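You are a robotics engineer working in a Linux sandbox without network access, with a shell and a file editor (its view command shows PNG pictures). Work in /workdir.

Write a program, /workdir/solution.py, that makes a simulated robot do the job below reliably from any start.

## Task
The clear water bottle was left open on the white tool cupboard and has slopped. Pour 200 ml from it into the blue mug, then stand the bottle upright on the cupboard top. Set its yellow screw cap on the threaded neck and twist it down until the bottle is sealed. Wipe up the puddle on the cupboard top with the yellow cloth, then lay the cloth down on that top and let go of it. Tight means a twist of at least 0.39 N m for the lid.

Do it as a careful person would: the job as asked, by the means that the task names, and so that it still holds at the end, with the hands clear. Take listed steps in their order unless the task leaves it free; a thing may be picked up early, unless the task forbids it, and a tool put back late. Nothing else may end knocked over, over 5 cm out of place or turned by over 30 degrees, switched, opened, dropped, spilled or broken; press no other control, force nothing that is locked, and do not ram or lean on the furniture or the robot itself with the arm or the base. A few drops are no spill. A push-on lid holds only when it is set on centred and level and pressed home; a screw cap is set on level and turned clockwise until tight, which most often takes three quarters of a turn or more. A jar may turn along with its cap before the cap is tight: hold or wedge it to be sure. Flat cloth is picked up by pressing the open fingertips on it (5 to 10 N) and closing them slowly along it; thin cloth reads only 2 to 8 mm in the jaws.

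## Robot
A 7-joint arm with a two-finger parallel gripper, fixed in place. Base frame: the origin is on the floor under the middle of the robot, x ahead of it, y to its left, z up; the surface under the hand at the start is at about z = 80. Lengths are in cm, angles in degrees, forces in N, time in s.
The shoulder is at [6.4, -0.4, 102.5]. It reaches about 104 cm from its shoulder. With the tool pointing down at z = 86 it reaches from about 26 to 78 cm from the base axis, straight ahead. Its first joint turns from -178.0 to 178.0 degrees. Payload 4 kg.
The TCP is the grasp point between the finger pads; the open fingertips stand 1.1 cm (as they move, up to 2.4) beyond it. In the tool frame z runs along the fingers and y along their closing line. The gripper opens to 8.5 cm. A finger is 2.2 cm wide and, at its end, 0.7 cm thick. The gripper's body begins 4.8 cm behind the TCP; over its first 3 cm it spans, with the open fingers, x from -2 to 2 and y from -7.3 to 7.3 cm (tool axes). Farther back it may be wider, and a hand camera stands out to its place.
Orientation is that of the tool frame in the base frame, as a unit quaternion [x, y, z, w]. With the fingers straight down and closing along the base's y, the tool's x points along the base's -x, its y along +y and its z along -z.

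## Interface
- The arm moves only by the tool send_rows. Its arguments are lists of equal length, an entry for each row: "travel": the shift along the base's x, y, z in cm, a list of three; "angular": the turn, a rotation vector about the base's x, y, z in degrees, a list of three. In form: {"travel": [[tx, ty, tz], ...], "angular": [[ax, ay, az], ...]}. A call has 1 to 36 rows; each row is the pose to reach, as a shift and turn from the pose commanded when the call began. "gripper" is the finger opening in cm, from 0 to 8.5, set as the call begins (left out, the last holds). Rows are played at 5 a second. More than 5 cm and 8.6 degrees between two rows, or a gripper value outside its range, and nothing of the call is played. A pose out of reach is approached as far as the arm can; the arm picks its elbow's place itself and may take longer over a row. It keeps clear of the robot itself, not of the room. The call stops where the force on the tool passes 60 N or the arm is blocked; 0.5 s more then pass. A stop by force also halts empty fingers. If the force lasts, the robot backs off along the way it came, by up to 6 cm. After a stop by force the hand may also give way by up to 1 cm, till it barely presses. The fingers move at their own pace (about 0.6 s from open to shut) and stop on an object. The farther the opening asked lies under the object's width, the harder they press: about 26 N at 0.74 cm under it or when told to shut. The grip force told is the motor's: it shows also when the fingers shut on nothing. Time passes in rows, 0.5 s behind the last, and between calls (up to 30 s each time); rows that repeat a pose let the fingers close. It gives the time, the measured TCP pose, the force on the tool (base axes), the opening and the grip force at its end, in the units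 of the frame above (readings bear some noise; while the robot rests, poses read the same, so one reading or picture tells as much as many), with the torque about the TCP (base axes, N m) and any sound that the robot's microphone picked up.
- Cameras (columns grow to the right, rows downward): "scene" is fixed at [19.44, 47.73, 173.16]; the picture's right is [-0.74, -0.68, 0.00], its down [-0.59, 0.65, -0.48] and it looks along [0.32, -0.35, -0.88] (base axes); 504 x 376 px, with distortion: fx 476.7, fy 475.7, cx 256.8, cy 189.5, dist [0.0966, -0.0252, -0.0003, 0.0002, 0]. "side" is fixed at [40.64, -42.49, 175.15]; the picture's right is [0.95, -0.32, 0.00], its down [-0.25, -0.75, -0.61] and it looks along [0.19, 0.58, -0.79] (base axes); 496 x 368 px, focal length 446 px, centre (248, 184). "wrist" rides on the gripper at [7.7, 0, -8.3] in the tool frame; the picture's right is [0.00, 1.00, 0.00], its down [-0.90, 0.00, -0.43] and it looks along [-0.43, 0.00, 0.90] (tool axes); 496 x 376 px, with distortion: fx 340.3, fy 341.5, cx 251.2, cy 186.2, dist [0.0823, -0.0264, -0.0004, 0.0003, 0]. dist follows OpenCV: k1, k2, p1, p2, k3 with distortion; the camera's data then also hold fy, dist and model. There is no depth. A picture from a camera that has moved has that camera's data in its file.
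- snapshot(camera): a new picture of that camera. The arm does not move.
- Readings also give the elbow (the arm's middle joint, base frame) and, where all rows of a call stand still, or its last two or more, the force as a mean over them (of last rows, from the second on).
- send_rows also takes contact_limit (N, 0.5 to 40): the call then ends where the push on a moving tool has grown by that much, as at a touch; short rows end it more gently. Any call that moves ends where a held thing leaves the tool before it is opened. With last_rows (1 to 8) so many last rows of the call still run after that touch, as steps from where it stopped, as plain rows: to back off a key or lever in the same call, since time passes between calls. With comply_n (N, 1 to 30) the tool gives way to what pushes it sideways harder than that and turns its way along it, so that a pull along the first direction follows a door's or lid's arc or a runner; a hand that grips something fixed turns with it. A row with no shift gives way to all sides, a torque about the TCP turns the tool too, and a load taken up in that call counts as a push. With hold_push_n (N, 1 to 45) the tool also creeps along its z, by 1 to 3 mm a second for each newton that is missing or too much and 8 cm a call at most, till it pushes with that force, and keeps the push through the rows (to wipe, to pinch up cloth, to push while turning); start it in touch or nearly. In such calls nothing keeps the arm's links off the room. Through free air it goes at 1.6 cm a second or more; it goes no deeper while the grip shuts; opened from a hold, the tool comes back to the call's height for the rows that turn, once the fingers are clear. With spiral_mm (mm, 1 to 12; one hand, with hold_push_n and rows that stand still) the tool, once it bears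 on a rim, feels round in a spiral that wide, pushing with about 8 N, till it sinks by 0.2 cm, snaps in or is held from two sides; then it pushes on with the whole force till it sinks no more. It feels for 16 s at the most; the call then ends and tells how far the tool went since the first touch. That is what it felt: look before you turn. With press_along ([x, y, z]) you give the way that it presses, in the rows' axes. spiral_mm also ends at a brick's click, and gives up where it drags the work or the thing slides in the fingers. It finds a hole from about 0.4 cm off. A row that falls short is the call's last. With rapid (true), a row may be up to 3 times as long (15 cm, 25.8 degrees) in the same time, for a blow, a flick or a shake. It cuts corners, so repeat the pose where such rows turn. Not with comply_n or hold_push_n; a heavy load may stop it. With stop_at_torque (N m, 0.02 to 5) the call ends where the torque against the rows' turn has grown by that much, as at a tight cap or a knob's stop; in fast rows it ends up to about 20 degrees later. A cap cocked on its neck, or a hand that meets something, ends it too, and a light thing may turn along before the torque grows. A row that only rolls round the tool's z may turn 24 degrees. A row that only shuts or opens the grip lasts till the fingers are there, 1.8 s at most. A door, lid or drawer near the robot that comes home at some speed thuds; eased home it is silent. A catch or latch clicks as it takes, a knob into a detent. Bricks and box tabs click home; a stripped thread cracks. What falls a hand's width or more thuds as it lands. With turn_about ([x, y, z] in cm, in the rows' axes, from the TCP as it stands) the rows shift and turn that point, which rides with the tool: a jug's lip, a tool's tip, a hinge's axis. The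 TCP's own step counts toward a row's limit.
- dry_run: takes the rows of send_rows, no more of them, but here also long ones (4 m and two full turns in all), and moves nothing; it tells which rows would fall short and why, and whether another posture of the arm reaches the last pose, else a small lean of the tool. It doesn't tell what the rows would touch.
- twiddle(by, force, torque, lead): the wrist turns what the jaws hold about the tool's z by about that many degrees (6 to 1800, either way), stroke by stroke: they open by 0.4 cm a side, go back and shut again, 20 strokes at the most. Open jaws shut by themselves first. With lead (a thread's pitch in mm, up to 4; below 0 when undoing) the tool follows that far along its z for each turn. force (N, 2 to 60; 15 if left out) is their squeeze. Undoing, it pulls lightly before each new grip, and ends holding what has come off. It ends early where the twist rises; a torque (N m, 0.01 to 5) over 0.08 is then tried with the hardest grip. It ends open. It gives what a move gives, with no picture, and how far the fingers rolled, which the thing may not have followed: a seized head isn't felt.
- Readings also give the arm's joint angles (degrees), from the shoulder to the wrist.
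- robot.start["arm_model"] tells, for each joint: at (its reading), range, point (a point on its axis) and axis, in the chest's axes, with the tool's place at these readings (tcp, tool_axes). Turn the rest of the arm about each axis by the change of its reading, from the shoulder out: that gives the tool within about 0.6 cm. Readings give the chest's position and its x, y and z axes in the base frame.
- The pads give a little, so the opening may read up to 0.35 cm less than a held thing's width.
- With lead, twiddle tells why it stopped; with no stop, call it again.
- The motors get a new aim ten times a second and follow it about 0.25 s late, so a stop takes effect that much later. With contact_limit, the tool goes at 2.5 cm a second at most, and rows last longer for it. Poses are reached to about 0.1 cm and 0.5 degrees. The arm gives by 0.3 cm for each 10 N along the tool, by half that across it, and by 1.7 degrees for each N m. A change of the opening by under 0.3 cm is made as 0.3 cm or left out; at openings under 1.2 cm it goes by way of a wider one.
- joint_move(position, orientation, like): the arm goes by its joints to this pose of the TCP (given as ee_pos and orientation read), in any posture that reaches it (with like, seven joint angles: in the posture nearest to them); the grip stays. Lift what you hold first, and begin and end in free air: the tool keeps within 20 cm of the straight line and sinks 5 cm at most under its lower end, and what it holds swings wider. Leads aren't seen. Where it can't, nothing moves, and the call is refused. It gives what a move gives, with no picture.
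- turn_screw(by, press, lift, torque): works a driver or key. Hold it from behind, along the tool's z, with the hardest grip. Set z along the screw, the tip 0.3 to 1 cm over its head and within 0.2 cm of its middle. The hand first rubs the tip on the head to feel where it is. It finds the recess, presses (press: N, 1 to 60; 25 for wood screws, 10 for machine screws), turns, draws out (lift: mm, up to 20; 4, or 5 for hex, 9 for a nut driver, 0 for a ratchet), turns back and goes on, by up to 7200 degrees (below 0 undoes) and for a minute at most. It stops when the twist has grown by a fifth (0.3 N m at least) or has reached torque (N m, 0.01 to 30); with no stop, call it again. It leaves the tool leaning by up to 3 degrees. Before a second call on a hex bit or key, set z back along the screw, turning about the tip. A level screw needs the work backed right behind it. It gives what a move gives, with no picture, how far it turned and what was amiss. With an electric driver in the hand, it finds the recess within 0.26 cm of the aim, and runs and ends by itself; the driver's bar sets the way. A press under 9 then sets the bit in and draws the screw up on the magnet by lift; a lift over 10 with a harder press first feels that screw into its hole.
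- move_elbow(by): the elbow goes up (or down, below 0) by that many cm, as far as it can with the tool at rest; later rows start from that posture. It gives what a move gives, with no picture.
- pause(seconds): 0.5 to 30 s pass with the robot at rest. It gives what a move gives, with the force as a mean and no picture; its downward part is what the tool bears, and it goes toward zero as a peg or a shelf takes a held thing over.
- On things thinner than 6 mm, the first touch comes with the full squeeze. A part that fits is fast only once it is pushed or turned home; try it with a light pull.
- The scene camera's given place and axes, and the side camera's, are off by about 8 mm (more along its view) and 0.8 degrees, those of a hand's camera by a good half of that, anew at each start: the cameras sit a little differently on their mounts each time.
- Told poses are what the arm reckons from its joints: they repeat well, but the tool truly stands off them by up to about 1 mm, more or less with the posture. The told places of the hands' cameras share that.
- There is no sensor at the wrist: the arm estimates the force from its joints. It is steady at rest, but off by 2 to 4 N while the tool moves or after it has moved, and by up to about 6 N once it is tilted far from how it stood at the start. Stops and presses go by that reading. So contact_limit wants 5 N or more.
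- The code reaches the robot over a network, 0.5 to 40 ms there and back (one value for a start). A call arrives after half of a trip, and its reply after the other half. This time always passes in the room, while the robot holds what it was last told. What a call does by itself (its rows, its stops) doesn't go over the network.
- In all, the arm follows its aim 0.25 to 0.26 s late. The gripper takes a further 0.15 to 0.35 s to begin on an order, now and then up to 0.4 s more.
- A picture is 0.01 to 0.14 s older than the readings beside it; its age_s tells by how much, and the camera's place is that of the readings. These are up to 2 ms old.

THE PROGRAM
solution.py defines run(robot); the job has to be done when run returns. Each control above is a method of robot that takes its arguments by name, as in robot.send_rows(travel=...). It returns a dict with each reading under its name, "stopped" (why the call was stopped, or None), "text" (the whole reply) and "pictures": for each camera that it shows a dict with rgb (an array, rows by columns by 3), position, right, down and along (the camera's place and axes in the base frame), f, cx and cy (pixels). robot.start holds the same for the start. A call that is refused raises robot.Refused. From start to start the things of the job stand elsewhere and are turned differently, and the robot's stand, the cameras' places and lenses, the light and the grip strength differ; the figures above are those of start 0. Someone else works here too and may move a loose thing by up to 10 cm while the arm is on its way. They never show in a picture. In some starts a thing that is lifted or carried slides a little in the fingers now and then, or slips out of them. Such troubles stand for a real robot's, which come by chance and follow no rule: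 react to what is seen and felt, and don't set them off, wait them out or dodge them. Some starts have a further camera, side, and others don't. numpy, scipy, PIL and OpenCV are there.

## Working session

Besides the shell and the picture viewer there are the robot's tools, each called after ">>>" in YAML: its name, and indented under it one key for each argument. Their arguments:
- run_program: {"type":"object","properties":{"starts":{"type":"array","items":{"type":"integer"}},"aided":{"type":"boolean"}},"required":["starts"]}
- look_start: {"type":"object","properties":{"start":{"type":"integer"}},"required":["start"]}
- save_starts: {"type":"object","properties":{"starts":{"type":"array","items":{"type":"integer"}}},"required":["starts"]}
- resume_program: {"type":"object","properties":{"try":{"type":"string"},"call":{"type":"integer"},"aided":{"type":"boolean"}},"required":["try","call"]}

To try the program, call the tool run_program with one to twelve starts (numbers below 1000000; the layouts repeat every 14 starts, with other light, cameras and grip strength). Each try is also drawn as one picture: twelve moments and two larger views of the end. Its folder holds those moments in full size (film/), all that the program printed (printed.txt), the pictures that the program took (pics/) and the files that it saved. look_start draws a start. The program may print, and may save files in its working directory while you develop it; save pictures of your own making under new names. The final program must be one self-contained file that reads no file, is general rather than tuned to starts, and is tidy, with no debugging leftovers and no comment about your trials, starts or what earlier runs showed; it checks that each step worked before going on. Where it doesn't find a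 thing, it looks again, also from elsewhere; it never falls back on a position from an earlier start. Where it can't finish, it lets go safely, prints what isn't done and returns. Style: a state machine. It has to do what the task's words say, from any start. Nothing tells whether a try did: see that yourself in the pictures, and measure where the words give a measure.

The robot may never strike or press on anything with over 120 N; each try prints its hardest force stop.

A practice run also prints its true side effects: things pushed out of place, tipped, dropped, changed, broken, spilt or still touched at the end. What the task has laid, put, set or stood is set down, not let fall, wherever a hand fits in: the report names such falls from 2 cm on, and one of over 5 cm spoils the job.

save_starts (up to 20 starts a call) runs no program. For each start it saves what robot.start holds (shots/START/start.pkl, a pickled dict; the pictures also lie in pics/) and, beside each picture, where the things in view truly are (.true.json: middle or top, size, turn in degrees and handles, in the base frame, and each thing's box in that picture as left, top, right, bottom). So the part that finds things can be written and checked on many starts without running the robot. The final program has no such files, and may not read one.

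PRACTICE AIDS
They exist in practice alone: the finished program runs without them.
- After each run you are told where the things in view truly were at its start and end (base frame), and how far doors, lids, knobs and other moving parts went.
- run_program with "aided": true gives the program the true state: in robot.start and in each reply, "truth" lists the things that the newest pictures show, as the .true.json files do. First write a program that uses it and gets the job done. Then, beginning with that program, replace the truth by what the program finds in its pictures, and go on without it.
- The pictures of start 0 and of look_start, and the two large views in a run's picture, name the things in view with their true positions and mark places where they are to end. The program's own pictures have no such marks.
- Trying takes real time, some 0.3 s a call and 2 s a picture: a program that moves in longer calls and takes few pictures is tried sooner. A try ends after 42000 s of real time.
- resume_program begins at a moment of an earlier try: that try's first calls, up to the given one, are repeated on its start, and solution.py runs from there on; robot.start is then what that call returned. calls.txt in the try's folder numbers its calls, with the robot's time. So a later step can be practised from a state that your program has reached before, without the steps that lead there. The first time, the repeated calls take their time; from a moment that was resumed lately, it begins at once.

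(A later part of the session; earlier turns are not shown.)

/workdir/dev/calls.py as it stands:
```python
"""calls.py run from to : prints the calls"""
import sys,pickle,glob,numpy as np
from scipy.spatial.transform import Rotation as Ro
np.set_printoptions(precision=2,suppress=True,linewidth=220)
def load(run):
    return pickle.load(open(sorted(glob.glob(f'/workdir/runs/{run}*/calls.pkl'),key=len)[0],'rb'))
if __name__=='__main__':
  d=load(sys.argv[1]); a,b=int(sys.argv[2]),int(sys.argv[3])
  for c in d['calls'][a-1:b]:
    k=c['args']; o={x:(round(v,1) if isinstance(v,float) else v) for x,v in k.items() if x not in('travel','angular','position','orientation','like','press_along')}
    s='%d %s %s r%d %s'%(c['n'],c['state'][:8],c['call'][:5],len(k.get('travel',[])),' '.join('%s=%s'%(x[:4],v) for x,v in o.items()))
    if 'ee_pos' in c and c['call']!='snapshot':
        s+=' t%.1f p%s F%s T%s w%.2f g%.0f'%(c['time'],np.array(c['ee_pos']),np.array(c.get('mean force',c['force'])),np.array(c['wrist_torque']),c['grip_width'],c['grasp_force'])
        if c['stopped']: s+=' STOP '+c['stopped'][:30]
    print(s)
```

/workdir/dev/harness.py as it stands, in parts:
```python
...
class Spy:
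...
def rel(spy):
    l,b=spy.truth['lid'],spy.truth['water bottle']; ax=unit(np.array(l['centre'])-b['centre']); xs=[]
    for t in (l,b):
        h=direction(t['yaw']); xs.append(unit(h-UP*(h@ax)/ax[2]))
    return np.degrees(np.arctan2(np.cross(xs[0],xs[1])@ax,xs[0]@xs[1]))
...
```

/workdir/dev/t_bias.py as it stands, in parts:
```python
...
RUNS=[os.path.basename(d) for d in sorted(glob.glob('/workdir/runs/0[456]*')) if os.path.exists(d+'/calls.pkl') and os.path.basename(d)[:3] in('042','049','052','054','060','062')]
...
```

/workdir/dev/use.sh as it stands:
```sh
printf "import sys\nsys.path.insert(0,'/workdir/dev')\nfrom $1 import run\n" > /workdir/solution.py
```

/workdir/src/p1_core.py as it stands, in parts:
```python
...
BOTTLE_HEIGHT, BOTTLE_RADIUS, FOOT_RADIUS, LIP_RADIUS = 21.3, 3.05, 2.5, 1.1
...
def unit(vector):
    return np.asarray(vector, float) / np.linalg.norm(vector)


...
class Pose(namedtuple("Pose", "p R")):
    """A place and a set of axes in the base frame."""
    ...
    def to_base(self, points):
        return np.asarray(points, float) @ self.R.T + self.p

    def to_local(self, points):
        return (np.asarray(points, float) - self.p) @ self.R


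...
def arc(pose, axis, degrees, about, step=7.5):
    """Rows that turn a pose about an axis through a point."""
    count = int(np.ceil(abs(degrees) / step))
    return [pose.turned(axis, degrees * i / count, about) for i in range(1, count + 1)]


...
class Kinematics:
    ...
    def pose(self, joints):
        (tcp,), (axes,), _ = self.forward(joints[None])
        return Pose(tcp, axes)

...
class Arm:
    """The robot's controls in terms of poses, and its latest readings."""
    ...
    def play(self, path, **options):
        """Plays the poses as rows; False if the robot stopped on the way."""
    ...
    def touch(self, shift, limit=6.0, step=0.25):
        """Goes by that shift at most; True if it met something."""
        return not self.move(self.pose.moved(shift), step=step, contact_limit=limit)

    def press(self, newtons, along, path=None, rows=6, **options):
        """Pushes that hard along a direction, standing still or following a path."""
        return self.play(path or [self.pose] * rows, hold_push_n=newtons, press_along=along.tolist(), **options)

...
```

```bash
cd /workdir; cat > dev/exp_twist.py <<'E'
"""twist variants, resumed right after the tilt"""
from harness import *
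from calls import load
import json
def run(robot):
    V=json.load(open('/workdir/dev/variant.json')); spy=Spy(robot); arm=Arm(spy)
    cs=load(V['run'])['calls']; w=[c for c in cs if c['state']=='twist_in_corner']
    spy.truth={**w[0]['truth'],**spy.truth}
    pr=[c for c in w if 'press_along' in c['args']]; t=pr[0]['truth']
    ax=unit(np.array(t['water bottle']['centre'])-t['lid']['centre']); foot=np.array(t['water bottle']['centre'])+ax*BOTTLE_HEIGHT/2
    t=w[0]['truth']; ax=unit(np.array(t['water bottle']['centre'])-t['lid']['centre']); on_axis=arm.pose.to_local(np.array(t['lid']['centre'])+0.65*ax)*[1,0,1]
    toward=unit(np.array(w[1]['args']['travel'][-1])); r0=rel(spy); l0=arm.pose.to_local(np.array(t['lid']['centre'])); d0=arm.pose.R.T@ax
    axis=lambda: unit(foot-arm.pose.to_base(on_axis))
    length=lambda: np.linalg.norm(foot-arm.pose.to_base(on_axis))
    def say(n):
        t=spy.truth; a=unit(np.array(t['water bottle']['centre'])-t['lid']['centre']); l=arm.pose.to_local(np.array(t['lid']['centre']))-l0
        print('%-9s dREL %.1f slip %.2f len %.2f F %.0f T %.2f w %.2f tilt %s mis %.1f'%(n,(rel(spy)-r0+180)%360-180,-l@d0,length(),-arm.force@axis(),-arm.torque@axis(),arm.width,t['water bottle']['tilt'],np.degrees(np.arccos(min(1,a@axis())))))
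    for _ in range(2):
        if arm.touch(9*toward,limit=12,step=0.5): break
    say('touch sq%.0f'%arm.squeeze)
    for step in V['steps']:
        if step[0]=='press': arm.press(step[1],axis(),rows=step[2])
        if step[0]=='turn':
            path=arc(arm.pose,axis(),step[2],arm.pose.to_base(on_axis),step[3])
            arm.press(step[1],axis(),path) if step[1] else arm.play(path)
        say(' '.join(map(str,step[:3])))
E
sh dev/use.sh exp_twist; echo '{"run":"049_start4","steps":[["press",34,12],["turn",0,10,2.5],["turn",0,10,2.5],["turn",0,10,2.5],["turn",0,10,2.5],["press",34,6],["turn",0,10,2.5],["press",38,6],["turn",0,10,2.5]]}' > dev/variant.json; ls runs | grep -c .
```

```text
130
```

>>> resume_program:
  try: "049_start4"
  call: 211
  aided: true

```text
start 4: the program ran to its end; ended at 354 s after 10 calls; force stops 0; side effects: water bottle tipped; water bottle/cap is still touched; picture: runs/063_start4/film.png
truly, at the start (base frame, cm): water bottle middle [57.6, 32.0, 90.6], turned 70.0 degrees; mug middle [44.0, 38.8, 84.7], turned 140.0 degrees; tool cupboard top top [61.2, 7.5, 80.0], turned -45.0 degrees; microfibre cloth middle [39.0, 19.4, 80.3], its own corners [[55.3, 19.2, 80.5], [39.9, 35.4, 80.3], [23.4, 19.9, 80.4], [38.9, 3.7, 80.3]], 100% lying open; top left parts cabinet drawer middle [69.0, 14.6, 103.4], slid to 0.0 (shut 0.0, open 12.5); middle left parts cabinet drawer middle [69.0, 14.6, 93.7], slid to 0.0 (shut 0.0, open 12.5); nut middle [68.2, 12.1, 91.3], turned -110.0 degrees; lid middle [55.2, 7.1, 80.6], turned 135.0 degrees; top second parts cabinet drawer middle [75.9, 7.8, 103.4], slid to 0.0 (shut 0.0, open 12.5); bottom left parts cabinet drawer middle [69.0, 14.6, 84.0], slid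 to 0.0 (shut 0.0, open 12.5)
truly, at the end (base frame, cm): water bottle middle [62.5, 23.2, 89.4], turned -120.0 degrees; mug middle [44.0, 38.8, 84.7], turned 140.0 degrees; tool cupboard top top [61.2, 7.5, 80.0], turned -45.0 degrees; microfibre cloth middle [39.0, 19.4, 80.3], its own corners [[55.3, 19.2, 80.5], [39.9, 35.4, 80.3], [23.4, 19.9, 80.4], [38.9, 3.7, 80.3]], 100% lying open; lid middle [55.9, 19.7, 96.6], turned -29.0 degrees; middle left parts cabinet drawer middle [69.0, 14.6, 93.7], slid to 0.0 (shut 0.0, open 12.5); nut middle [68.2, 12.1, 91.3], turned -110.0 degrees; top left parts cabinet drawer middle [69.0, 14.6, 103.4], slid to 0.0 (shut 0.0, open 12.5); bottom left parts cabinet drawer middle [69.0, 14.6, 84.0], slid to 0.0 (shut 0.0, open 12.5); nut middle [68.2, 12.1, 81.6], turned -110.0 degrees; nut middle [70.4, 17.7, 81.6], turned -135.0 degrees; middle second parts cabinet drawer middle [75.9, 7.8, 93.7], slid to 0.0 (shut 0.0, open 12.5); top second parts cabinet drawer middle [75.9, 7.8, 103.4], slid to 0.0 (shut 0.0, open 12.5); washer middle [75.0, 5.2, 91.0], turned -110.0 degrees; bottom second parts cabinet drawer middle [75.9, 7.8, 84.0], slid to 0.0 (shut 0.0, open 12.5); washer middle [77.2, 10.8, 81.3], turned -135.0 degrees
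truly, parts that move: top left parts cabinet drawer slides from 0 (shut) to 125 (open) mm: 0 at the start, 0 to 0 on the way, 0 at the end; middle left parts cabinet drawer slides from 0 (shut) to 125 (open) mm: 0 at the start, 0 to 0 on the way, 0 at the end; top second parts cabinet drawer slides from 0 (shut) to 125 (open) mm: 0 at the start, 0 to 0 on the way, 0 at the end; bottom left parts cabinet drawer slides from 0 (shut) to 125 (open) mm: 0 at the start, 0 to 0 on the way, 0 at the end; middle second parts cabinet drawer slides from 0 (shut) to 125 (open) mm: 0 at the start, 0 to 0 on the way, 0 at the end; top third parts cabinet drawer slides from 0 (shut) to 125 (open) mm: 0 at the start, 0 to 0 on the way, 0 at the end; middle third parts cabinet drawer slides from 0 (shut) to 125 (open) mm: 0 at the start, 0 to 0 on the way, 0 at the end; bottom second parts cabinet drawer slides from 0 (shut) to 125 (open) mm: 0 at the start, 0 to 0 on the way, 0 at the end
touch sq27 dREL -0.5 slip -6.53 len 27.47 F 0 T -0.07 w 3.15 tilt 35 mis 18.5
press 34 12 dREL -0.8 slip -6.29 len 26.81 F 28 T 0.14 w 3.20 tilt 33 mis 20.0
turn 0 10 dREL 3.8 slip -6.14 len 26.45 F 26 T 0.38 w 3.20 tilt 32 mis 20.8
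turn 0 10 dREL 8.6 slip -6.09 len 26.42 F 27 T 0.58 w 3.15 tilt 33 mis 20.7
turn 0 10 dREL 9.7 slip -5.98 len 26.33 F 26 T 0.36 w 3.13 tilt 35 mis 20.8
turn 0 10 dREL 8.2 slip -5.88 len 26.29 F 23 T 0.20 w 3.13 tilt 39 mis 20.9
press 34 6 dREL 8.2 slip -5.89 len 26.21 F 33 T 0.28 w 3.13 tilt 38 mis 20.6
turn 0 10 dREL 9.3 slip -5.66 len 26.07 F 27 T 0.39 w 3.08 tilt 42 mis 20.8
press 38 6 dREL 9.8 slip -5.50 len 25.76 F 36 T 0.21 w 3.08 tilt 41 mis 21.3
turn 0 10 dREL 9.8 slip -5.03 len 25.51 F 29 T 0.34 w 3.13 tilt 46 mis 21.6
```

```bash
cd /workdir; python3 - <<'E'
import sys; sys.path.insert(0,'dev'); from ed import *
sub('dev/exp_twist.py',"""    t=w[0]['truth']; ax=unit(np.array(t['water bottle']['centre'])-t['lid']['centre']); on_axis=arm.pose.to_local(np.array(t['lid']['centre'])+0.65*ax)*[1,0,1]
""","""    P=Pose(np.array(pr[0]['ee_pos']),Rotation.from_quat(pr[0]['orientation']).as_matrix()); on_axis=P.to_local(np.array(t['lid']['centre'])+0.65*ax)*[1,0,1]; spy.truth=dict(t)
""")
sub('dev/exp_twist.py',"l0=arm.pose.to_local(np.array(t['lid']['centre'])); d0=arm.pose.R.T@ax","l0=P.to_local(np.array(t['lid']['centre'])); d0=P.R.T@ax")
E
```

```text
(no output)
```

>>> resume_program:
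  try: "049_start4"
  call: 211
  aided: true

```text
start 4: the program ran to its end; ended at 354 s after 10 calls; force stops 0; side effects: water bottle/cap is still touched; picture: runs/064_start4/film.png
truly, at the start (base frame, cm): water bottle middle [57.6, 32.0, 90.6], turned 70.0 degrees; mug middle [44.0, 38.8, 84.7], turned 140.0 degrees; tool cupboard top top [61.2, 7.5, 80.0], turned -45.0 degrees; microfibre cloth middle [39.0, 19.4, 80.3], its own corners [[55.3, 19.2, 80.5], [39.9, 35.4, 80.3], [23.4, 19.9, 80.4], [38.9, 3.7, 80.3]], 100% lying open; top left parts cabinet drawer middle [69.0, 14.6, 103.4], slid to 0.0 (shut 0.0, open 12.5); middle left parts cabinet drawer middle [69.0, 14.6, 93.7], slid to 0.0 (shut 0.0, open 12.5); nut middle [68.2, 12.1, 91.3], turned -110.0 degrees; lid middle [55.2, 7.1, 80.6], turned 135.0 degrees; top second parts cabinet drawer middle [75.9, 7.8, 103.4], slid to 0.0 (shut 0.0, open 12.5); bottom left parts cabinet drawer middle [69.0, 14.6, 84.0], slid to 0.0 (shut 0.0, open 12.5)
truly, at the end (base frame, cm): water bottle middle [62.8, 26.5, 90.2], turned -116.0 degrees; mug middle [44.0, 38.8, 84.7], turned 140.0 degrees; tool cupboard top top [61.2, 7.5, 80.0], turned -45.0 degrees; microfibre cloth middle [39.0, 19.4, 80.3], its own corners [[55.3, 19.2, 80.5], [39.9, 35.4, 80.3], [23.4, 19.9, 80.4], [38.9, 3.7, 80.3]], 100% lying open; lid middle [56.7, 26.9, 98.6], turned -16.0 degrees; top left parts cabinet drawer middle [69.0, 14.6, 103.4], slid to 0.0 (shut 0.0, open 12.5); middle left parts cabinet drawer middle [69.0, 14.6, 93.7], slid to 0.0 (shut 0.0, open 12.5); nut middle [68.2, 12.1, 91.3], turned -110.0 degrees; bottom left parts cabinet drawer middle [69.0, 14.6, 84.0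], slid to 0.0 (shut 0.0, open 12.5); nut middle [70.4, 17.7, 81.6], turned -135.0 degrees; nut middle [68.2, 12.1, 81.6], turned -110.0 degrees; top second parts cabinet drawer middle [75.9, 7.8, 103.4], slid to 0.0 (shut 0.0, open 12.5); middle second parts cabinet drawer middle [75.9, 7.8, 93.7], slid to 0.0 (shut 0.0, open 12.5); washer middle [75.0, 5.2, 91.0], turned -110.0 degrees; bottom second parts cabinet drawer middle [75.9, 7.8, 84.0], slid to 0.0 (shut 0.0, open 12.5); washer middle [77.2, 10.8, 81.3], turned -135.0 degrees
truly, parts that move: top left parts cabinet drawer slides from 0 (shut) to 125 (open) mm: 0 at the start, 0 to 0 on the way, 0 at the end; middle left parts cabinet drawer slides from 0 (shut) to 125 (open) mm: 0 at the start, 0 to 0 on the way, 0 at the end; top second parts cabinet drawer slides from 0 (shut) to 125 (open) mm: 0 at the start, 0 to 0 on the way, 0 at the end; bottom left parts cabinet drawer slides from 0 (shut) to 125 (open) mm: 0 at the start, 0 to 0 on the way, 0 at the end; middle second parts cabinet drawer slides from 0 (shut) to 125 (open) mm: 0 at the start, 0 to 0 on the way, 0 at the end; bottom second parts cabinet drawer slides from 0 (shut) to 125 (open) mm: 0 at the start, 0 to 0 on the way, 0 at the end
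touch sq27 dREL 1.2 slip -0.04 len 20.34 F 1 T 0.05 w 3.15 tilt 37 mis 0.2
press 34 12 dREL 1.0 slip 0.07 len 20.21 F 30 T 0.21 w 3.20 tilt 36 mis 1.0
turn 0 10 dREL 4.8 slip 0.31 len 19.99 F 30 T 0.21 w 3.20 tilt 36 mis 0.6
turn 0 10 dREL 9.8 slip 0.45 len 19.84 F 27 T 0.72 w 3.15 tilt 36 mis 0.7
turn 0 10 dREL 12.6 slip 0.55 len 19.75 F 26 T 0.54 w 3.13 tilt 36 mis 0.4
turn 0 10 dREL 12.9 slip 0.56 len 19.73 F 24 T 0.52 w 3.13 tilt 36 mis 0.5
press 34 6 dREL 12.9 slip 0.59 len 19.71 F 33 T 0.39 w 3.13 tilt 36 mis 0.4
turn 0 10 dREL 13.2 slip 0.79 len 19.44 F 28 T 0.82 w 3.15 tilt 36 mis 0.8
press 38 6 dREL 12.2 slip 0.94 len 19.37 F 36 T 0.46 w 3.15 tilt 36 mis 0.1
turn 0 10 dREL 13.0 slip 1.42 len 18.89 F 30 T 0.41 w 3.15 tilt 36 mis 0.0
```

```bash
cd /workdir/dev; cat > t_slip3.py <<'E'
from t_bias import *
from harness import rel
class S: pass
R39=[os.path.basename(d) for d in sorted(glob.glob('/workdir/runs/039*')) if os.path.exists(d+'/calls.pkl')]
def R(c):
    s=S(); s.truth=c['truth']; return rel(s)
for run in (sys.argv[1:] or R39+RUNS):
    cs=load(run)['calls']; p0=None; out=[]
    pre=[R(c) for c in cs if c['state']=='tighten_cap' and c['call']=='send_rows'][-4:]
    for a,c in zip(cs,cs[1:]):
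        k=c['args']
        if c['state']=='twist_in_corner' and c['call']=='send_rows' and 'press_along' in k:
            ax=np.array(k['press_along']); t=c['truth']
            P=Pose(np.array(c['ee_pos']),Rotation.from_quat(c['orientation']).as_matrix())
            if p0 is None: p0=np.array(a['ee_pos']); lean=np.degrees(np.arccos(ax@P.R[:,2])); sq=c['grasp_force']; l0=P.to_local(np.array(t['lid']['centre'])); d0=P.R.T@ax; r0=np.mean(pre+[R(c)]) if np.ptp(pre+[R(c)])<4 else R(c)
            if len(k['travel'])==12: out.append('|%2.0f:'%k['hold_push_n'])
            else: out.append('%4.1f/%.2f'%((R(c)-r0+180)%360-180,-(P.to_local(np.array(t['lid']['centre']))-l0)@d0))
    if out: print('%-13s sq %.0f ln %2.0f z%.2f'%(run,sq,lean,l0[2]),' '.join(out))
E
python3 t_slip3.py; grep -n "def fingertip" -A5 ../src/p1_core.py
```

```text
039_start0    sq 26 ln 10 z1.79 |23: 10.1/0.03 12.2/0.07 |26: 14.7/0.13 15.9/0.19 |29: 15.9/0.55
039_start2    sq 34 ln 39 z1.75 |24:  8.7/0.02  9.5/0.01 |27: 11.4/0.07 12.0/0.14 |30: 11.6/0.19 13.2/0.20
039_start3    sq 44 ln 10 z1.83 |24:  9.6/0.06 11.3/0.00 |27: 15.8/0.02 14.7/0.06 |30: 19.1/0.08 17.8/0.09
039_start6    sq 37 ln 10 z1.74 |24: 10.0/0.01 10.4/-0.04 |27: 12.8/0.02 14.8/0.03 |30: 15.4/0.10 16.8/0.11
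042_start11   sq 37 ln 11 z1.83 |31: 10.0/0.16 15.7/0.53
042_start22   sq 37 ln 21 z1.80 |31: 12.1/0.18 14.2/0.42
042_start26   sq 37 ln 21 z1.74 |31: 13.5/0.01 15.3/0.10 |35: 15.9/0.14 19.3/0.26 |39: 23.2/0.36
042_start31   sq 43 ln 21 z1.92 |31: 16.6/0.06 19.9/0.04 |35: 24.8/0.10 25.8/0.11 |39: 25.8/0.09 26.6/0.10
049_start20   sq 30 ln 10 z1.73 |25: 11.7/0.11 12.4/0.15 |29: 14.9/0.19 15.7/0.27 |32: 16.4/0.36 15.5/0.68
049_start4    sq 27 ln 10 z1.77 |23: 10.6/-0.03 10.7/0.03 |26: 11.7/0.20 12.9/0.41 |29: 14.3/0.43 14.6/0.51
049_start5    sq 30 ln 20 z1.87 |26: 10.3/0.08 12.2/0.13 |30: 14.1/0.14 14.1/0.21 |33: 14.9/0.38 13.5/0.91
049_start9    sq 35 ln 10 z1.84 |31: 11.4/0.05 15.2/0.23 |35: 18.6/0.35 19.7/0.44 |38: 19.7/0.88
052_start43   sq 28 ln 20 z1.76 |24: 12.8/0.04 13.9/0.01 |28: 15.6/0.16 14.9/0.12 |30: 16.5/0.20 17.3/0.23
052_start44   sq 41 ln 31 z1.85 |31: 14.5/0.18 15.5/0.22 |35:
052_start49   sq 32 ln 10 z1.76 |28: 14.6/0.02 15.1/0.05 |31: 16.0/0.46
052_start50   sq 36 ln 20 z1.69 |31: 12.8/-0.04 16.2/0.04 |35: 18.9/0.12 17.7/0.17 |39: 18.6/0.24
052_start52   sq 30 ln 10 z1.80 |26: 11.6/0.04 14.9/0.20 |29: 16.2/0.19 15.3/0.68
052_start55   sq 29 ln 20 z1.80 |24: 11.0/0.04 12.0/0.03 |28: 12.7/0.05 14.9/0.11 |31: 15.7/0.15 16.0/0.25
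054_start1034 sq 32 ln 20 z1.78 |27: 11.1/0.04 12.5/0.19 |31: 15.1/0.17 15.9/0.51
060_start57   sq 29 ln 10 z1.76 |26:  9.6/0.04 13.6/0.06 |29: 14.7/0.15 14.7/0.33 |32: 14.8/0.52
062_start2004 sq 33 ln 31 z1.77 |28: 12.8/0.07 14.0/0.24 |32:
208:def fingertip(opening):
209-    """How far the fingertips stand beyond the TCP."""
210-    return np.interp(opening, [0, 3.2, 5.2, 6.5, 8.5], [2.4, 2.3, 2.05, 1.75, 1.1])
211-
212-
213-def hand_balls(opening):
```

```bash
cd /workdir; ls -tr dev | tr '\n' ' '; echo; ls runs | awk -F_ '{print $1}' | uniq | tr '\n' ' '; for d in runs/00[1-9]* runs/01* runs/02[0-5]*; do if grep -qi "twist\|torque\|tz\|yaw" $d/printed.txt 2>/dev/null; then echo "== $d $(wc -l < $d/printed.txt)"; fi; done
```

```text
sheet.py lay.py k1.py m1.py exp1.py exp2.py exp3.py exp4.py exp5.py exp6.py exp7.py exp8.py exp9.py exp10.py exp11.py corner.py exp13.py exp14.py exp12.py exp15.py exp16.py fur.py lib.py rect.py t_fur.py t_dbg.py t_ring.py t_fill0.py t_fill.py t_pud.py t_fix.py t_marks.py exp_tw.py t_flow.py exp_pour.py t_mug.py t_flow2.py t_flow3.py t_flow4.py t_flow5.py exp_slip.py calls.py t_mug2.py t_ring2.py ed.py t_plan.py stage1.py hybrid.py pics.py t_tilts.py t_flow6.py pics2.py t_fits.py t_false.py t_twist.py exp_cal.py t_meter.py build.py use.sh t_setcap.py t_tilt2.py exp_hook.py exp_hop.py t_setcap2.py exp_rub.py t_twist2.py exp_leak.py corner2.py t_pud2.py replay.py mont.py stage_cap.py t_top.py t_skew.py t_flow7.py t_capup.py t_over.py t_capcloth.py t_cc2.py drop.json exp_drop.py t_x.py t_ring3.py t_x2.py harness.py t_flow8.py t_meter2.py exp_edge.py t_disc.py t_bias.py t_bias2.py t_slip.py t_slip2.py t_give.py t_foot.py variant.json exp_twist.py __pycache__ t_slip3.py 
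002 003 004 005 006 007 008 009 010 011 012 013 014 015 016 017 018 019 020 021 022 023 024 025 026 027 028 029 030 031 032 033 034 035 036 037 038 039 040 041 042 043 044 045 046 047 048 049 050 051 052 053 054 055 056 057 058 059 060 061 062 063 064 == runs/002_start0 10
== runs/007_start0 10
== runs/008_start0 12
== runs/010_start0 26
== runs/012_start0 27
== runs/013_start0 28
== runs/014_start0 60
== runs/015_start0 27
== runs/016_start0 18
== runs/018_start0 17
== runs/019_start0 15
== runs/021_start0 16
```

```bash
cd /workdir; for n in 010 012 013 014 015; do echo "== $n"; cut -c1-170 runs/${n}_start0/printed.txt | tail -22; done; for n in 7 8 9 10; do echo "--- exp$n"; cut -c1-200 dev/exp$n.py | tail -22; done
```

```text
== 010
   unload 103.13 3.55
   unload 103.13 2.69
open at 103.08
push 15 z 103.1 F [-0.12 -0.68 14.42] Tz -0.08 w 3.17 q7 139.3 | lid -35.0 [100.5, 101.8] bottle 67.0 [58.6, 30.1, 90.6] 0 rel 168.0  
   turn z 103.07 F [-0.05 -0.2  14.3 ] Tz -0.02 w 3.17 q7 115.9 | lid -60.0 [100.4, 101.7] bottle 67.0 [58.6, 30.1, 90.6] 0 rel 193.0  
   turn z 103.04 F [ 0.01  2.06 14.87] Tz 0.02 w 3.17 q7 92.5 | lid -85.0 [100.4, 101.7] bottle 67.0 [58.6, 30.1, 90.7] 0 rel 218.0  
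   turn z 103.01 F [-0.31  0.88 15.39] Tz -0.09 w 3.17 q7 69.3 | lid -110.0 [100.4, 101.7] bottle 67.0 [58.6, 30.1, 90.6] 0 rel 243.0  
push 25 z 103.0 F [-1.32 -0.19 24.19] Tz -0.1 w 3.17 q7 69.1 | lid -110.0 [100.4, 101.7] bottle 67.0 [58.6, 30.1, 90.6] 0 rel 243.0  
   turn z 102.99 F [-0.31 -0.68 24.44] Tz 0.07 w 3.17 q7 61.9 | lid -118.0 [100.4, 101.7] bottle 64.0 [58.6, 30.2, 90.6] 0 rel 248.0  
   turn z 102.99 F [ 1.14  0.71 24.96] Tz 0.1 w 3.17 q7 54.4 | lid -126.0 [100.4, 101.7] bottle 56.0 [58.6, 30.2, 90.6] 0 rel 248.0  
   turn z 102.98 F [ 0.86 -1.62 24.29] Tz 0.18 w 3.17 q7 46.8 | lid -134.0 [100.4, 101.7] bottle 48.0 [58.6, 30.2, 90.6] 0 rel 248.0  
push 35 z 102.96 F [-0.34 -2.62 33.86] Tz 0.08 w 3.17 q7 46.3 | lid -134.0 [100.4, 101.7] bottle 47.0 [58.6, 30.2, 90.6] 0 rel 247.0  
   turn z 102.9 F [-0.76 -0.11 35.7 ] Tz 0.23 w 3.17 q7 39.3 | lid -141.0 [100.4, 101.7] bottle 42.0 [58.6, 30.3, 90.6] 0 rel 249.0  
   turn z 102.83 F [-0.83  0.38 34.25] Tz 0.25 w 3.17 q7 31.9 | lid -148.0 [100.4, 101.7] bottle 36.0 [58.7, 30.3, 90.6] 0 rel 250.0  
   turn z 102.78 F [ 0.39  1.66 34.62] Tz 0.28 w 3.17 q7 24.6 | lid -155.0 [100.4, 101.7] bottle 29.0 [58.7, 30.3, 90.6] 0 rel 250.0  
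push 45 z 100.24 F [-0.43 -0.39 38.01] Tz 0.13 w 3.07 q7 23.9 | lid -155.0 [100.4, 101.7] bottle 29.0 [58.7, 30.3, 90.6] 0 rel 250.0  
   turn z 99.92 F [-3.52 -0.97 41.98] Tz 0.09 w 3.29 q7 16.2 | lid -157.0 [100.4, 101.7] bottle 27.0 [58.7, 30.4, 90.6] 0 rel 250.0  
   turn z 99.54 F [-1.72 -0.99 42.06] Tz 0.04 w 3.48 q7 8.7 | lid -157.0 [100.4, 101.7] bottle 27.0 [58.7, 30.4, 90.6] 0 rel 250.0  
   turn z 99.16 F [-0.12 -0.12 40.8 ] Tz 0.37 w 3.67 q7 1.9 | lid -159.0 [100.4, 101.7] bottle 25.0 [58.7, 30.4, 90.6] 0 rel 250.0  
   turn z 98.81 F [-1.52  0.48 42.82] Tz 0.36 w 3.89 q7 -5.2 | lid -166.0 [100.4, 101.7] bottle 18.0 [58.8, 30.5, 90.6] 0 rel 250.0  
   turn z 98.55 F [ 0.94  1.36 42.85] Tz 0.42 w 4.08 q7 -12.8 | lid -173.0 [100.4, 101.7] bottle 11.0 [58.8, 30.5, 90.6] 0 rel 250.0  
   turn z 98.21 F [ 0.89  1.24 42.37] Tz 0.33 w 4.27 q7 -20.2 | lid 180.0 [100.4, 101.7] bottle 3.0 [58.9, 30.5, 90.6] 0 rel 249.0  
== 012
push 20 z 104.07 F [-0.47 -1.57 17.68] Tz -0.04 w 1.39 q7 130.9 | lid -110.0 [100.4, 101.7] bottle 66.0 [58.6, 30.1, 90.6] 0 rel 242.0  
   turn z 104.05 F [-1.95  0.96 20.68] Tz 0.12 w 1.39 q7 125.5 | lid -116.0 [100.4, 101.7] bottle 64.0 [58.5, 30.2, 90.6] 0 rel 246.0  
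   turn z 104.06 F [-0.01 -0.36 21.37] Tz 0.25 w 1.39 q7 120.0 | lid -122.0 [100.4, 101.7] bottle 58.0 [58.6, 30.3, 90.6] 0 rel 246.0  
   turn z 104.06 F [ 0.68  0.51 19.52] Tz 0.19 w 1.39 q7 114.6 | lid -128.0 [100.4, 101.7] bottle 53.0 [58.6, 30.2, 90.6] 0 rel 247.0  
   turn z 104.07 F [-0.97 -1.58 21.62] Tz 0.23 w 1.37 q7 108.6 | lid -134.0 [100.4, 101.7] bottle 47.0 [58.6, 30.2, 90.6] 0 rel 247.0  
push 35 z 104.05 F [-1.62 -3.82 33.39] Tz 0.15 w 1.49 q7 108.4 | lid -134.0 [100.4, 101.7] bottle 46.0 [58.6, 30.2, 90.7] 0 rel 246.0  
   turn z 104.04 F [-2.23 -1.   35.51] Tz 0.29 w 1.49 q7 103.2 | lid -139.0 [100.4, 101.7] bottle 43.0 [58.6, 30.3, 90.6] 0 rel 248.0  
   turn z 104.04 F [-2.21 -0.78 33.16] Tz 0.11 w 1.32 q7 97.3 | lid -145.0 [100.4, 101.7] bottle 39.0 [58.6, 30.4, 90.6] 0 rel 250.0  
   turn z 104.06 F [ 2.34 -0.78 35.99] Tz 0.28 w 1.15 q7 91.9 | lid -150.0 [100.4, 101.7] bottle 34.0 [58.7, 30.4, 90.6] 0 rel 250.0  
   turn z 104.06 F [-0.13  0.6  33.95] Tz 0.27 w 1.13 q7 86.5 | lid -156.0 [100.4, 101.7] bottle 28.0 [58.7, 30.4, 90.6] 0 rel 250.0  
push 45 z 104.05 F [-1.02  0.24 44.02] Tz 0.3 w 1.13 q7 86.1 | lid -156.0 [100.4, 101.7] bottle 28.0 [58.7, 30.4, 90.6] 0 rel 250.0  
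   turn z 104.04 F [-0.32  0.65 45.67] Tz 0.33 w 1.08 q7 80.8 | lid -162.0 [100.4, 101.7] bottle 25.0 [58.7, 30.4, 90.6] 0 rel 253.0  
   turn z 104.04 F [ 0.29 -0.06 45.46] Tz 0.3 w 1.08 q7 75.1 | lid -167.0 [100.4, 101.7] bottle 19.0 [58.8, 30.5, 90.6] 0 rel 252.0  
   turn z 104.04 F [ 1.7   0.92 42.86] Tz 0.27 w 1.15 q7 69.5 | lid -173.0 [100.4, 101.7] bottle 13.0 [58.8, 30.4, 90.6] 0 rel 252.0  
   turn z 104.03 F [ 0.69 -1.61 44.84] Tz 0.29 w 1.15 q7 63.9 | lid -179.0 [100.4, 101.7] bottle 8.0 [58.9, 30.4, 90.6] 0 rel 253.0  
more z 104.02 F [-1.02 -2.72 50.96] Tz 0.27 w 1.2 q7 63.8 | lid -179.0 [100.4, 101.7] bottle 8.0 [58.9, 30.4, 90.6] 0 rel 253.0  
more z 104.01 F [-1.59 -3.04 53.63] Tz 0.21 w 1.2 q7 63.6 | lid -179.0 [100.3, 101.7] bottle 8.0 [58.9, 30.4, 90.6] 0 rel 253.0  
more z 104.01 F [-1.78 -3.16 54.88] Tz 0.18 w 1.25 q7 63.6 | lid -179.0 [100.3, 101.7] bottle 8.0 [58.9, 30.4, 90.6] 0 rel 253.0  
   turn z 104.12 F [-2.   -1.51 51.78] Tz 0.05 w 0.43 q7 57.9 | lid 175.0 [100.4, 101.7] bottle 3.0 [59.0, 30.5, 90.7] 1 rel 254.0 stopped in row 5: the arm was blocked; 
   turn z 104.19 F [ 1.1 -0.5 -0.2] Tz 0.04 w 1.37 q7 57.3 | lid 175.0 [100.4, 101.7] bottle 3.0 [58.8, 30.5, 90.7] 0 rel 254.0 stopped in row 1: the held thing left the 
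   turn z 104.2 F [ 0.98 -0.2  -1.07] Tz -0.01 w 1.37 q7 51.6 | lid 175.0 [100.4, 101.7] bottle 3.0 [58.9, 30.5, 90.6] 0 rel 254.0  
   turn z 104.19 F [0.26 1.88 0.03] Tz -0.03 w 1.37 q7 46.0 | lid 175.0 [100.4, 101.7] bottle 3.0 [58.9, 30.5, 90.6] 0 rel 254.0  
== 013
push 12 z 103.31 F [ 0.44 -0.34  9.74] Tz 0.11 w 3.17 q7 97.9 | lid -75.0 [100.6, 102.0] bottle 101.0 [47.1, 23.1, 90.9] 0 rel 242.0  
   turn z 103.3 F [1.41 1.27 9.52] Tz 0.13 w 3.17 q7 94.7 | lid -79.0 [100.6, 102.0] bottle 98.0 [47.1, 23.0, 90.9] 0 rel 243.0  
   turn z 103.29 F [-1.15  0.01  9.79] Tz 0.13 w 3.17 q7 90.9 | lid -83.0 [100.6, 101.9] bottle 93.0 [47.2, 23.1, 90.9] 0 rel 242.0  
   turn z 103.3 F [-0.3   1.03  6.66] Tz 0.07 w 3.17 q7 87.7 | lid -87.0 [100.6, 102.0] bottle 89.0 [47.2, 23.1, 90.9] 0 rel 242.0  
   turn z 103.28 F [1.02 0.43 6.59] Tz 0.04 w 3.17 q7 84.0 | lid -91.0 [100.6, 101.9] bottle 86.0 [47.2, 23.1, 90.9] 0 rel 243.0  
   turn z 103.28 F [1.73 0.   8.06] Tz -0.02 w 3.17 q7 80.3 | lid -95.0 [100.6, 101.9] bottle 81.0 [47.2, 23.1, 90.9] 0 rel 242.0  
push 20 z 103.22 F [ 0.32 -0.29 16.6 ] Tz 0.14 w 3.17 q7 80.2 | lid -95.0 [100.6, 101.9] bottle 82.0 [47.3, 23.1, 90.9] 0 rel 243.0  
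   turn z 103.24 F [ 2.32 -0.89 19.02] Tz 0.08 w 3.17 q7 76.8 | lid -99.0 [100.6, 101.9] bottle 78.0 [47.3, 23.2, 90.9] 0 rel 243.0  
   turn z 103.25 F [ 1.53  0.26 20.11] Tz 0.07 w 3.17 q7 73.5 | lid -103.0 [100.6, 101.9] bottle 74.0 [47.3, 23.2, 90.9] 0 rel 243.0  
   turn z 103.24 F [-0.22  0.61 18.49] Tz 0.09 w 3.17 q7 69.6 | lid -107.0 [100.6, 101.9] bottle 70.0 [47.3, 23.2, 90.9] 0 rel 243.0  
   turn z 103.24 F [-0.39  1.07 19.65] Tz 0.12 w 3.17 q7 66.5 | lid -111.0 [100.6, 101.9] bottle 66.0 [47.3, 23.2, 90.9] 0 rel 243.0  
   turn z 103.23 F [-0.92  0.37 19.71] Tz 0.17 w 3.17 q7 62.4 | lid -115.0 [100.6, 101.9] bottle 62.0 [47.3, 23.2, 90.9] 0 rel 243.0  
push 27 z 103.2 F [-0.89  0.89 24.58] Tz 0.09 w 3.17 q7 62.4 | lid -115.0 [100.6, 101.9] bottle 63.0 [47.4, 23.2, 90.9] 0 rel 244.0  
   turn z 103.2 F [-0.48  1.29 24.66] Tz 0.12 w 3.17 q7 59.3 | lid -119.0 [100.6, 101.9] bottle 59.0 [47.4, 23.2, 90.9] 0 rel 244.0  
   turn z 103.23 F [ 0.81  1.37 23.04] Tz 0.13 w 3.17 q7 55.6 | lid -123.0 [100.6, 101.9] bottle 55.0 [47.4, 23.2, 90.9] 0 rel 244.0  
   turn z 103.2 F [ 0.66  1.06 25.06] Tz 0.1 w 3.17 q7 52.0 | lid -127.0 [100.6, 101.9] bottle 51.0 [47.4, 23.2, 90.9] 0 rel 244.0  
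   turn z 103.21 F [ 1.17  1.15 22.76] Tz 0.09 w 3.17 q7 48.4 | lid -131.0 [100.6, 101.9] bottle 47.0 [47.4, 23.2, 90.9] 0 rel 244.0  
   turn z 103.2 F [ 0.34 -1.15 24.47] Tz 0.1 w 3.17 q7 44.7 | lid -135.0 [100.6, 101.9] bottle 43.0 [47.4, 23.2, 90.9] 0 rel 244.0  
   unload 103.27 3.9
   unload 103.3 1.74
lifted z 105.11 F [ 0.1  1.4 -3. ] Tz -0.08 w 3.17 q7 45.2 | lid -135.0 [102.5, 103.8] bottle 43.0 [47.1, 23.0, 92.8] 0 rel 244.0  
     microfibre cloth {'centre': [42.5, 23.0, 80.3], 'corners': [[42.4, 7.2, 80.3], [58.9, 22.7, 80.5], [43.4, 38.9, 80.3], [27.0, 23.4, 80.4]], 'top_z': 80.5, 'own_corne
== 014
      z 104.08 F [1.55 1.33 1.75] Tz 0.05 w 0.0 q7 67.8 | lid -145.0 [100.4, 101.7] bottle 38.0 [58.8, 31.0, 90.7] 0 rel 249.0  
back t 171.6 z 104.09 F [-0.5  1.2  2.7] Tz 0.06 w 0.0 q7 69.0 
thr 0.35 t 174.1 z 104.07 F [-0.7  0.3  2.5] Tz 0.04 w 0.0 q7 59.9 
      z 104.07 F [-0.63  0.4   2.57] Tz 0.05 w 0.0 q7 59.9 | lid -149.0 [100.4, 101.7] bottle 34.0 [59.0, 31.0, 90.7] 0 rel 249.0  
back t 176.0 z 104.08 F [1.1 1.  1.9] Tz 0.07 w 0.0 q7 60.7 
thr 0.40 t 178.5 z 104.08 F [-0.6 -0.2  3.2] Tz -0.01 w 0.0 q7 51.5 
      z 104.08 F [-0.57 -0.23  3.13] Tz 0.0 w 0.0 q7 51.5 | lid -151.0 [100.4, 101.7] bottle 32.0 [59.1, 31.1, 90.7] 0 rel 249.0  
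back t 180.3 z 104.08 F [1.8 1.4 3.6] Tz -0.01 w 0.0 q7 52.5 
thr 0.45 t 182.9 z 104.08 F [-0.2  0.8  2.6] Tz 0.14 w 0.0 q7 43.4 
      z 104.08 F [0.02 1.07 3.01] Tz 0.14 w 0.0 q7 43.4 | lid -154.0 [100.4, 101.7] bottle 29.0 [59.2, 31.1, 90.7] 0 rel 249.0  
time: 182.9
ee_pos: [58.44, 30.59, 104.08]
orientation: [0.756, 0.655, 0.005, 0.016]
force: [-0.2, 0.8, 2.6]
wrist_torque: [0.13, 0.06, 0.14]
grip_width: 0.0
grasp_force: 16.4
joint angles: [23.2, 45.2, -23.1, 42.4, 18.1, 94.0, 43.4]
elbow: [33.5, 11.1, 132.29]
joints allow a turn about the tool's z of: [240.0, -140.0]
chest position: [-0.01, -0.0, 102.5]
chest axes: [[1.0, -0.0001, 0.0001], [0.0001, 1.0, 0.0], [-0.0001, 0.0, 1.0]]
== 015
top p [-15.58  10.15   9.55] F(uvz) [ 6.43  2.47 10.2 ] T [0.58 0.11 0.4 ] w 5.83 
top p [-14.6  10.2   9.5] F(uvz) [-6.08  3.11 10.1 ] T [ 0.28  0.33 -0.15] w 5.81 
top p [-15.59  10.09   9.49] F(uvz) [ 7.78  0.14 12.3 ] T [0.26 0.21 0.56] w 5.81 
     water bottle {'centre': [61.0, 29.3, 90.7], 'yaw': 68.0, 'tilt': 1, 'foot_top_z': [80.0, 101.4]}
off p [-16.02  10.03  10.01] F(uvz) [ 1.13  2.4  -5.2 ] T [0.6  0.19 0.14] w 5.76 
STOPPED stopped in row 15: the force on the tool changed by as much as was asked; the commanded pose now lies on the row's line, as far along as the tool got
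wall touch p [-16.02  18.08  11.88] F(uvz) [ 1.2   1.63 -5.1 ] T [0.45 0.11 0.24] w 5.81 stopped in row 15: the force on the tool changed b
wall p [-14.46  19.2   11.83] F(uvz) [-1.41 -6.08 -3.9 ] T [0.22 0.26 0.3 ] w 5.71 
wall p [-14.86  19.38  11.79] F(uvz) [10.32 -9.48 -2.4 ] T [0.36 0.25 0.29] w 5.93 
wall p [-14.52  19.31  11.8 ] F(uvz) [ -4.88 -14.35   0.  ] T [0.08 0.18 0.14] w 5.76 
wall p [-14.88  19.38  11.78] F(uvz) [  9.62 -10.89  -1.5 ] T [0.25 0.24 0.35] w 5.88 
     water bottle {'centre': [67.2, 34.4, 92.8], 'yaw': 60.0, 'tilt': 0, 'foot_top_z': [82.1, 103.4]}
off p [-15.97  18.56  11.97] F(uvz) [ 1.84  2.4  -2.5 ] T [0.12 0.25 0.34] w 5.69 
 t 84.6 p [62.62 24.49 97.99] F [-0.4  0.5 -2.4] T [-0.05  0.09  0.21] w 5.69 11.4 q [ 47.2  50.7  -8.7  95.7 -85.8 -83.2  34.8] None 
STOPPED stopped in row 16: the force on the tool changed by as much as was asked; the commanded pose now lies on the row's line, as far along as the tool got
cabinet touch p [-8.    7.97 17.95] F(uvz) [-2.33 -0.35 -4.  ] T [-0.04 -0.16  0.14] w 5.69 stopped in row 16: the force on the tool changed b
cabinet p [-7.93  9.66 18.  ] F(uvz) [-12.52  -5.73  -4.7 ] T [ 0.06 -0.3  -0.37] w 5.71 
cabinet p [-7.77  8.44 18.02] F(uvz) [-8.2   7.64 -3.2 ] T [-0.08  0.16 -0.13] w 5.93 
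cabinet p [-7.93  9.66 17.98] F(uvz) [-10.54  -6.72  -2.4 ] T [ 0.04 -0.19 -0.28] w 5.71 
cabinet p [-7.73  8.38 17.97] F(uvz) [-9.83  6.15 -3.6 ] T [-0.11 -0.11 -0.11] w 5.95 
     water bottle {'centre': [64.3, 22.9, 99.0], 'yaw': -17.0, 'tilt': 0, 'foot_top_z': [88.4, 109.7]}
off p [-8.39  8.07 18.  ] F(uvz) [ 0.92  0.07 -2.3 ] T [-0.02  0.16  0.25] w 5.64 
--- exp7
from exp3 import *
def brief(a,tag): print(tag,'p',c.L(a.p),'F(uvz)',c.R.T@a.F,'T',c.R.T@a.T,'w',a.w,(a.last['stopped'] or '')[:50])
def drag(a,n,d,f,tag):
    a.go(a.p+n*4,step=.25,contact_limit=6); brief(a,tag+' touch')
    for s in (1,-1,1,-1):
        a.rows([(a.p,a.R)]*5,hold_push_n=f,press_along=list(n))
        a.rows([(a.p+d*s*.3*i,a.R) for i in range(1,7)],hold_push_n=f,press_along=list(n)); brief(a,tag)
    a.snap(); tr(a,'water bottle')
    a.go(a.p-n*1.5,step=.5); brief(a,'off')
def run(robot):
    a=Arm(robot); a.say()
    a.go(c.P(-16,10,11.5),side(c,0,10),step=2); brief(a,'free')
    drag(a,-Z,c.u,12,'top')
    a.go(c.P(-16,15,12),step=2)
    drag(a,c.v,c.u,12,'wall')
    a.go(c.P(-16,9,18),step=2); a.go(c.P(-11,8,18),side(c,75,10),step=2,astep=5); a.say()
    drag(a,c.u,c.v,12,'cabinet')
    a.snap('scene')
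--- exp8
        a.rows([(a.p+ax*0.05*(a.F@ax),a.R)]*3)
def trial(a,spot,alpha,lean,N,phi=45,tw=36):
    p,R=capgrip(c.P(spot[0],spot[1],1),phi); a.go(p,R,step=1.5,astep=4)
    a.go(a.p-1.6*Z,step=.2,contact_limit=5); rep(a,'down')
    foot=c.P(*spot); d=head(lean); Q=rot(np.cross(Z,d),alpha); o=foot+2.5*d; p0,R0=a.p,a.R
    n=max(2,int(alpha/2)); a.rows([turn_about(p0,R0,o,rot(np.cross(Z,d),alpha*i/n)) for i in range(1,n+1)]); rep(a,'tilted')
    ax=Q@Z; ctr=o+Q@(foot-o)
    a.rows([(a.p,a.R)]*12,hold_push_n=N,press_along=list(-ax)); rep(a,'push')
    for j in range(tw//12):
        a.rows([turn_about(a.p,a.R,ctr,rot(-ax,2*i)) for i in range(1,7)],hold_push_n=N,press_along=list(-ax)); T=[a.T@ax]
        for i in range(3): a.pause(.5); T.append(a.T@ax)
        rep(a,'  twist %s'%np.round(T,2))
    unload(a,ax); p0,R0=a.p,a.R
    a.rows([turn_about(p0,R0,o,rot(np.cross(Z,d),-alpha*i/n)) for i in range(1,n+1)]); rep(a,'upright')
    a.go(a.p+Z-0.5*c.u,step=.5)
def run(robot):
    a=Arm(robot); unload(a)
    a.grip(4.6,3); a.go(a.p+5*Z)
    p,R=capgrip(np.r_[58.6,30.1,80],45); jgo(a,p-6*R[:,2],R); a.go(p,step=1.5); a.grip(0,5); rep(a,'grip'); a.go(a.p+Z,step=.5)
    trial(a,(-8.3,8),8,-150,20)
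    trial(a,(-8.3,8),20,-130,20)
    a.snap('scene')
--- exp9
from lib import *
def run(robot):
    a=Arm(robot); o=[]
    for w in (0,):
        a.grip(w,6); o.append((a.w,a.last['grasp_force']))
    print('GRIP',o)
--- exp10
from exp8 import *
def rep(a,tag):
    a.snap(); t=a.truth; l,b=t['lid'],t['water bottle']
    print(tag,'F',np.round(c.R.T@a.F,1),'Tz',a.T[2],'w',a.w,'| lid',l['yaw'],c.L(l['centre'])[:2],'bot',b['yaw'],c.L(b['centre'])[:2],b['tilt'],'rel',(b['yaw']-l['yaw']+66)%360,(a.last['stopped'] or '
def run(robot):
    a=Arm(robot); unload(a)
    a.grip(4.6,3); a.go(a.p+5*Z)
    p,R=capgrip(np.r_[58.6,30.1,80],40); jgo(a,p-6*R[:,2],R); a.go(p,step=1.5); a.grip(0,5); a.go(a.p+Z,step=.5)
    p,R=capgrip(c.P(-8.1,8,0.6),40); a.go(p,R,step=1.5,astep=4); a.go(a.p-1.2*Z,step=.2,contact_limit=5); rep(a,'down')
    a.grip(4.4,3); a.go(a.p+3*Z); a.grip(2.3,4); rep(a,'over')
    K=np.array(a.truth['lid']['centre']); K[2]=101.7; p=K-2.35*R[:,2]+1.1*R[:,0]
    a.go(p+.5*Z,R); rep(a,'base'); a.go(p-.5*Z,step=.15,contact_limit=6); rep(a,'touch %.2f'%(a.p-p)[2])
    a.rows([(a.p,a.R)]*20,hold_push_n=45,press_along=[0,0,-1]); rep(a,'push')
    for j in range(7):
        K=a.p+2.35*a.R[:,2]-1.1*a.R[:,0]; sh=c.u*(0.12 if j>1 else 0)
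        a.rows([(lambda q:(q[0]+sh*min(1,i/2),q[1]))(turn_about(a.p,a.R,K,rot(-Z,1.5*i))) for i in range(1,6)],hold_push_n=45,press_along=[0,0,-1]); rep(a,' twist')
    T=[a.T[2]]
    for i in range(5): a.pause(1.5); T.append(a.T[2])
    print(T); unload(a); a.go(a.p+2*Z); rep(a,'off'); a.snap('scene')
```

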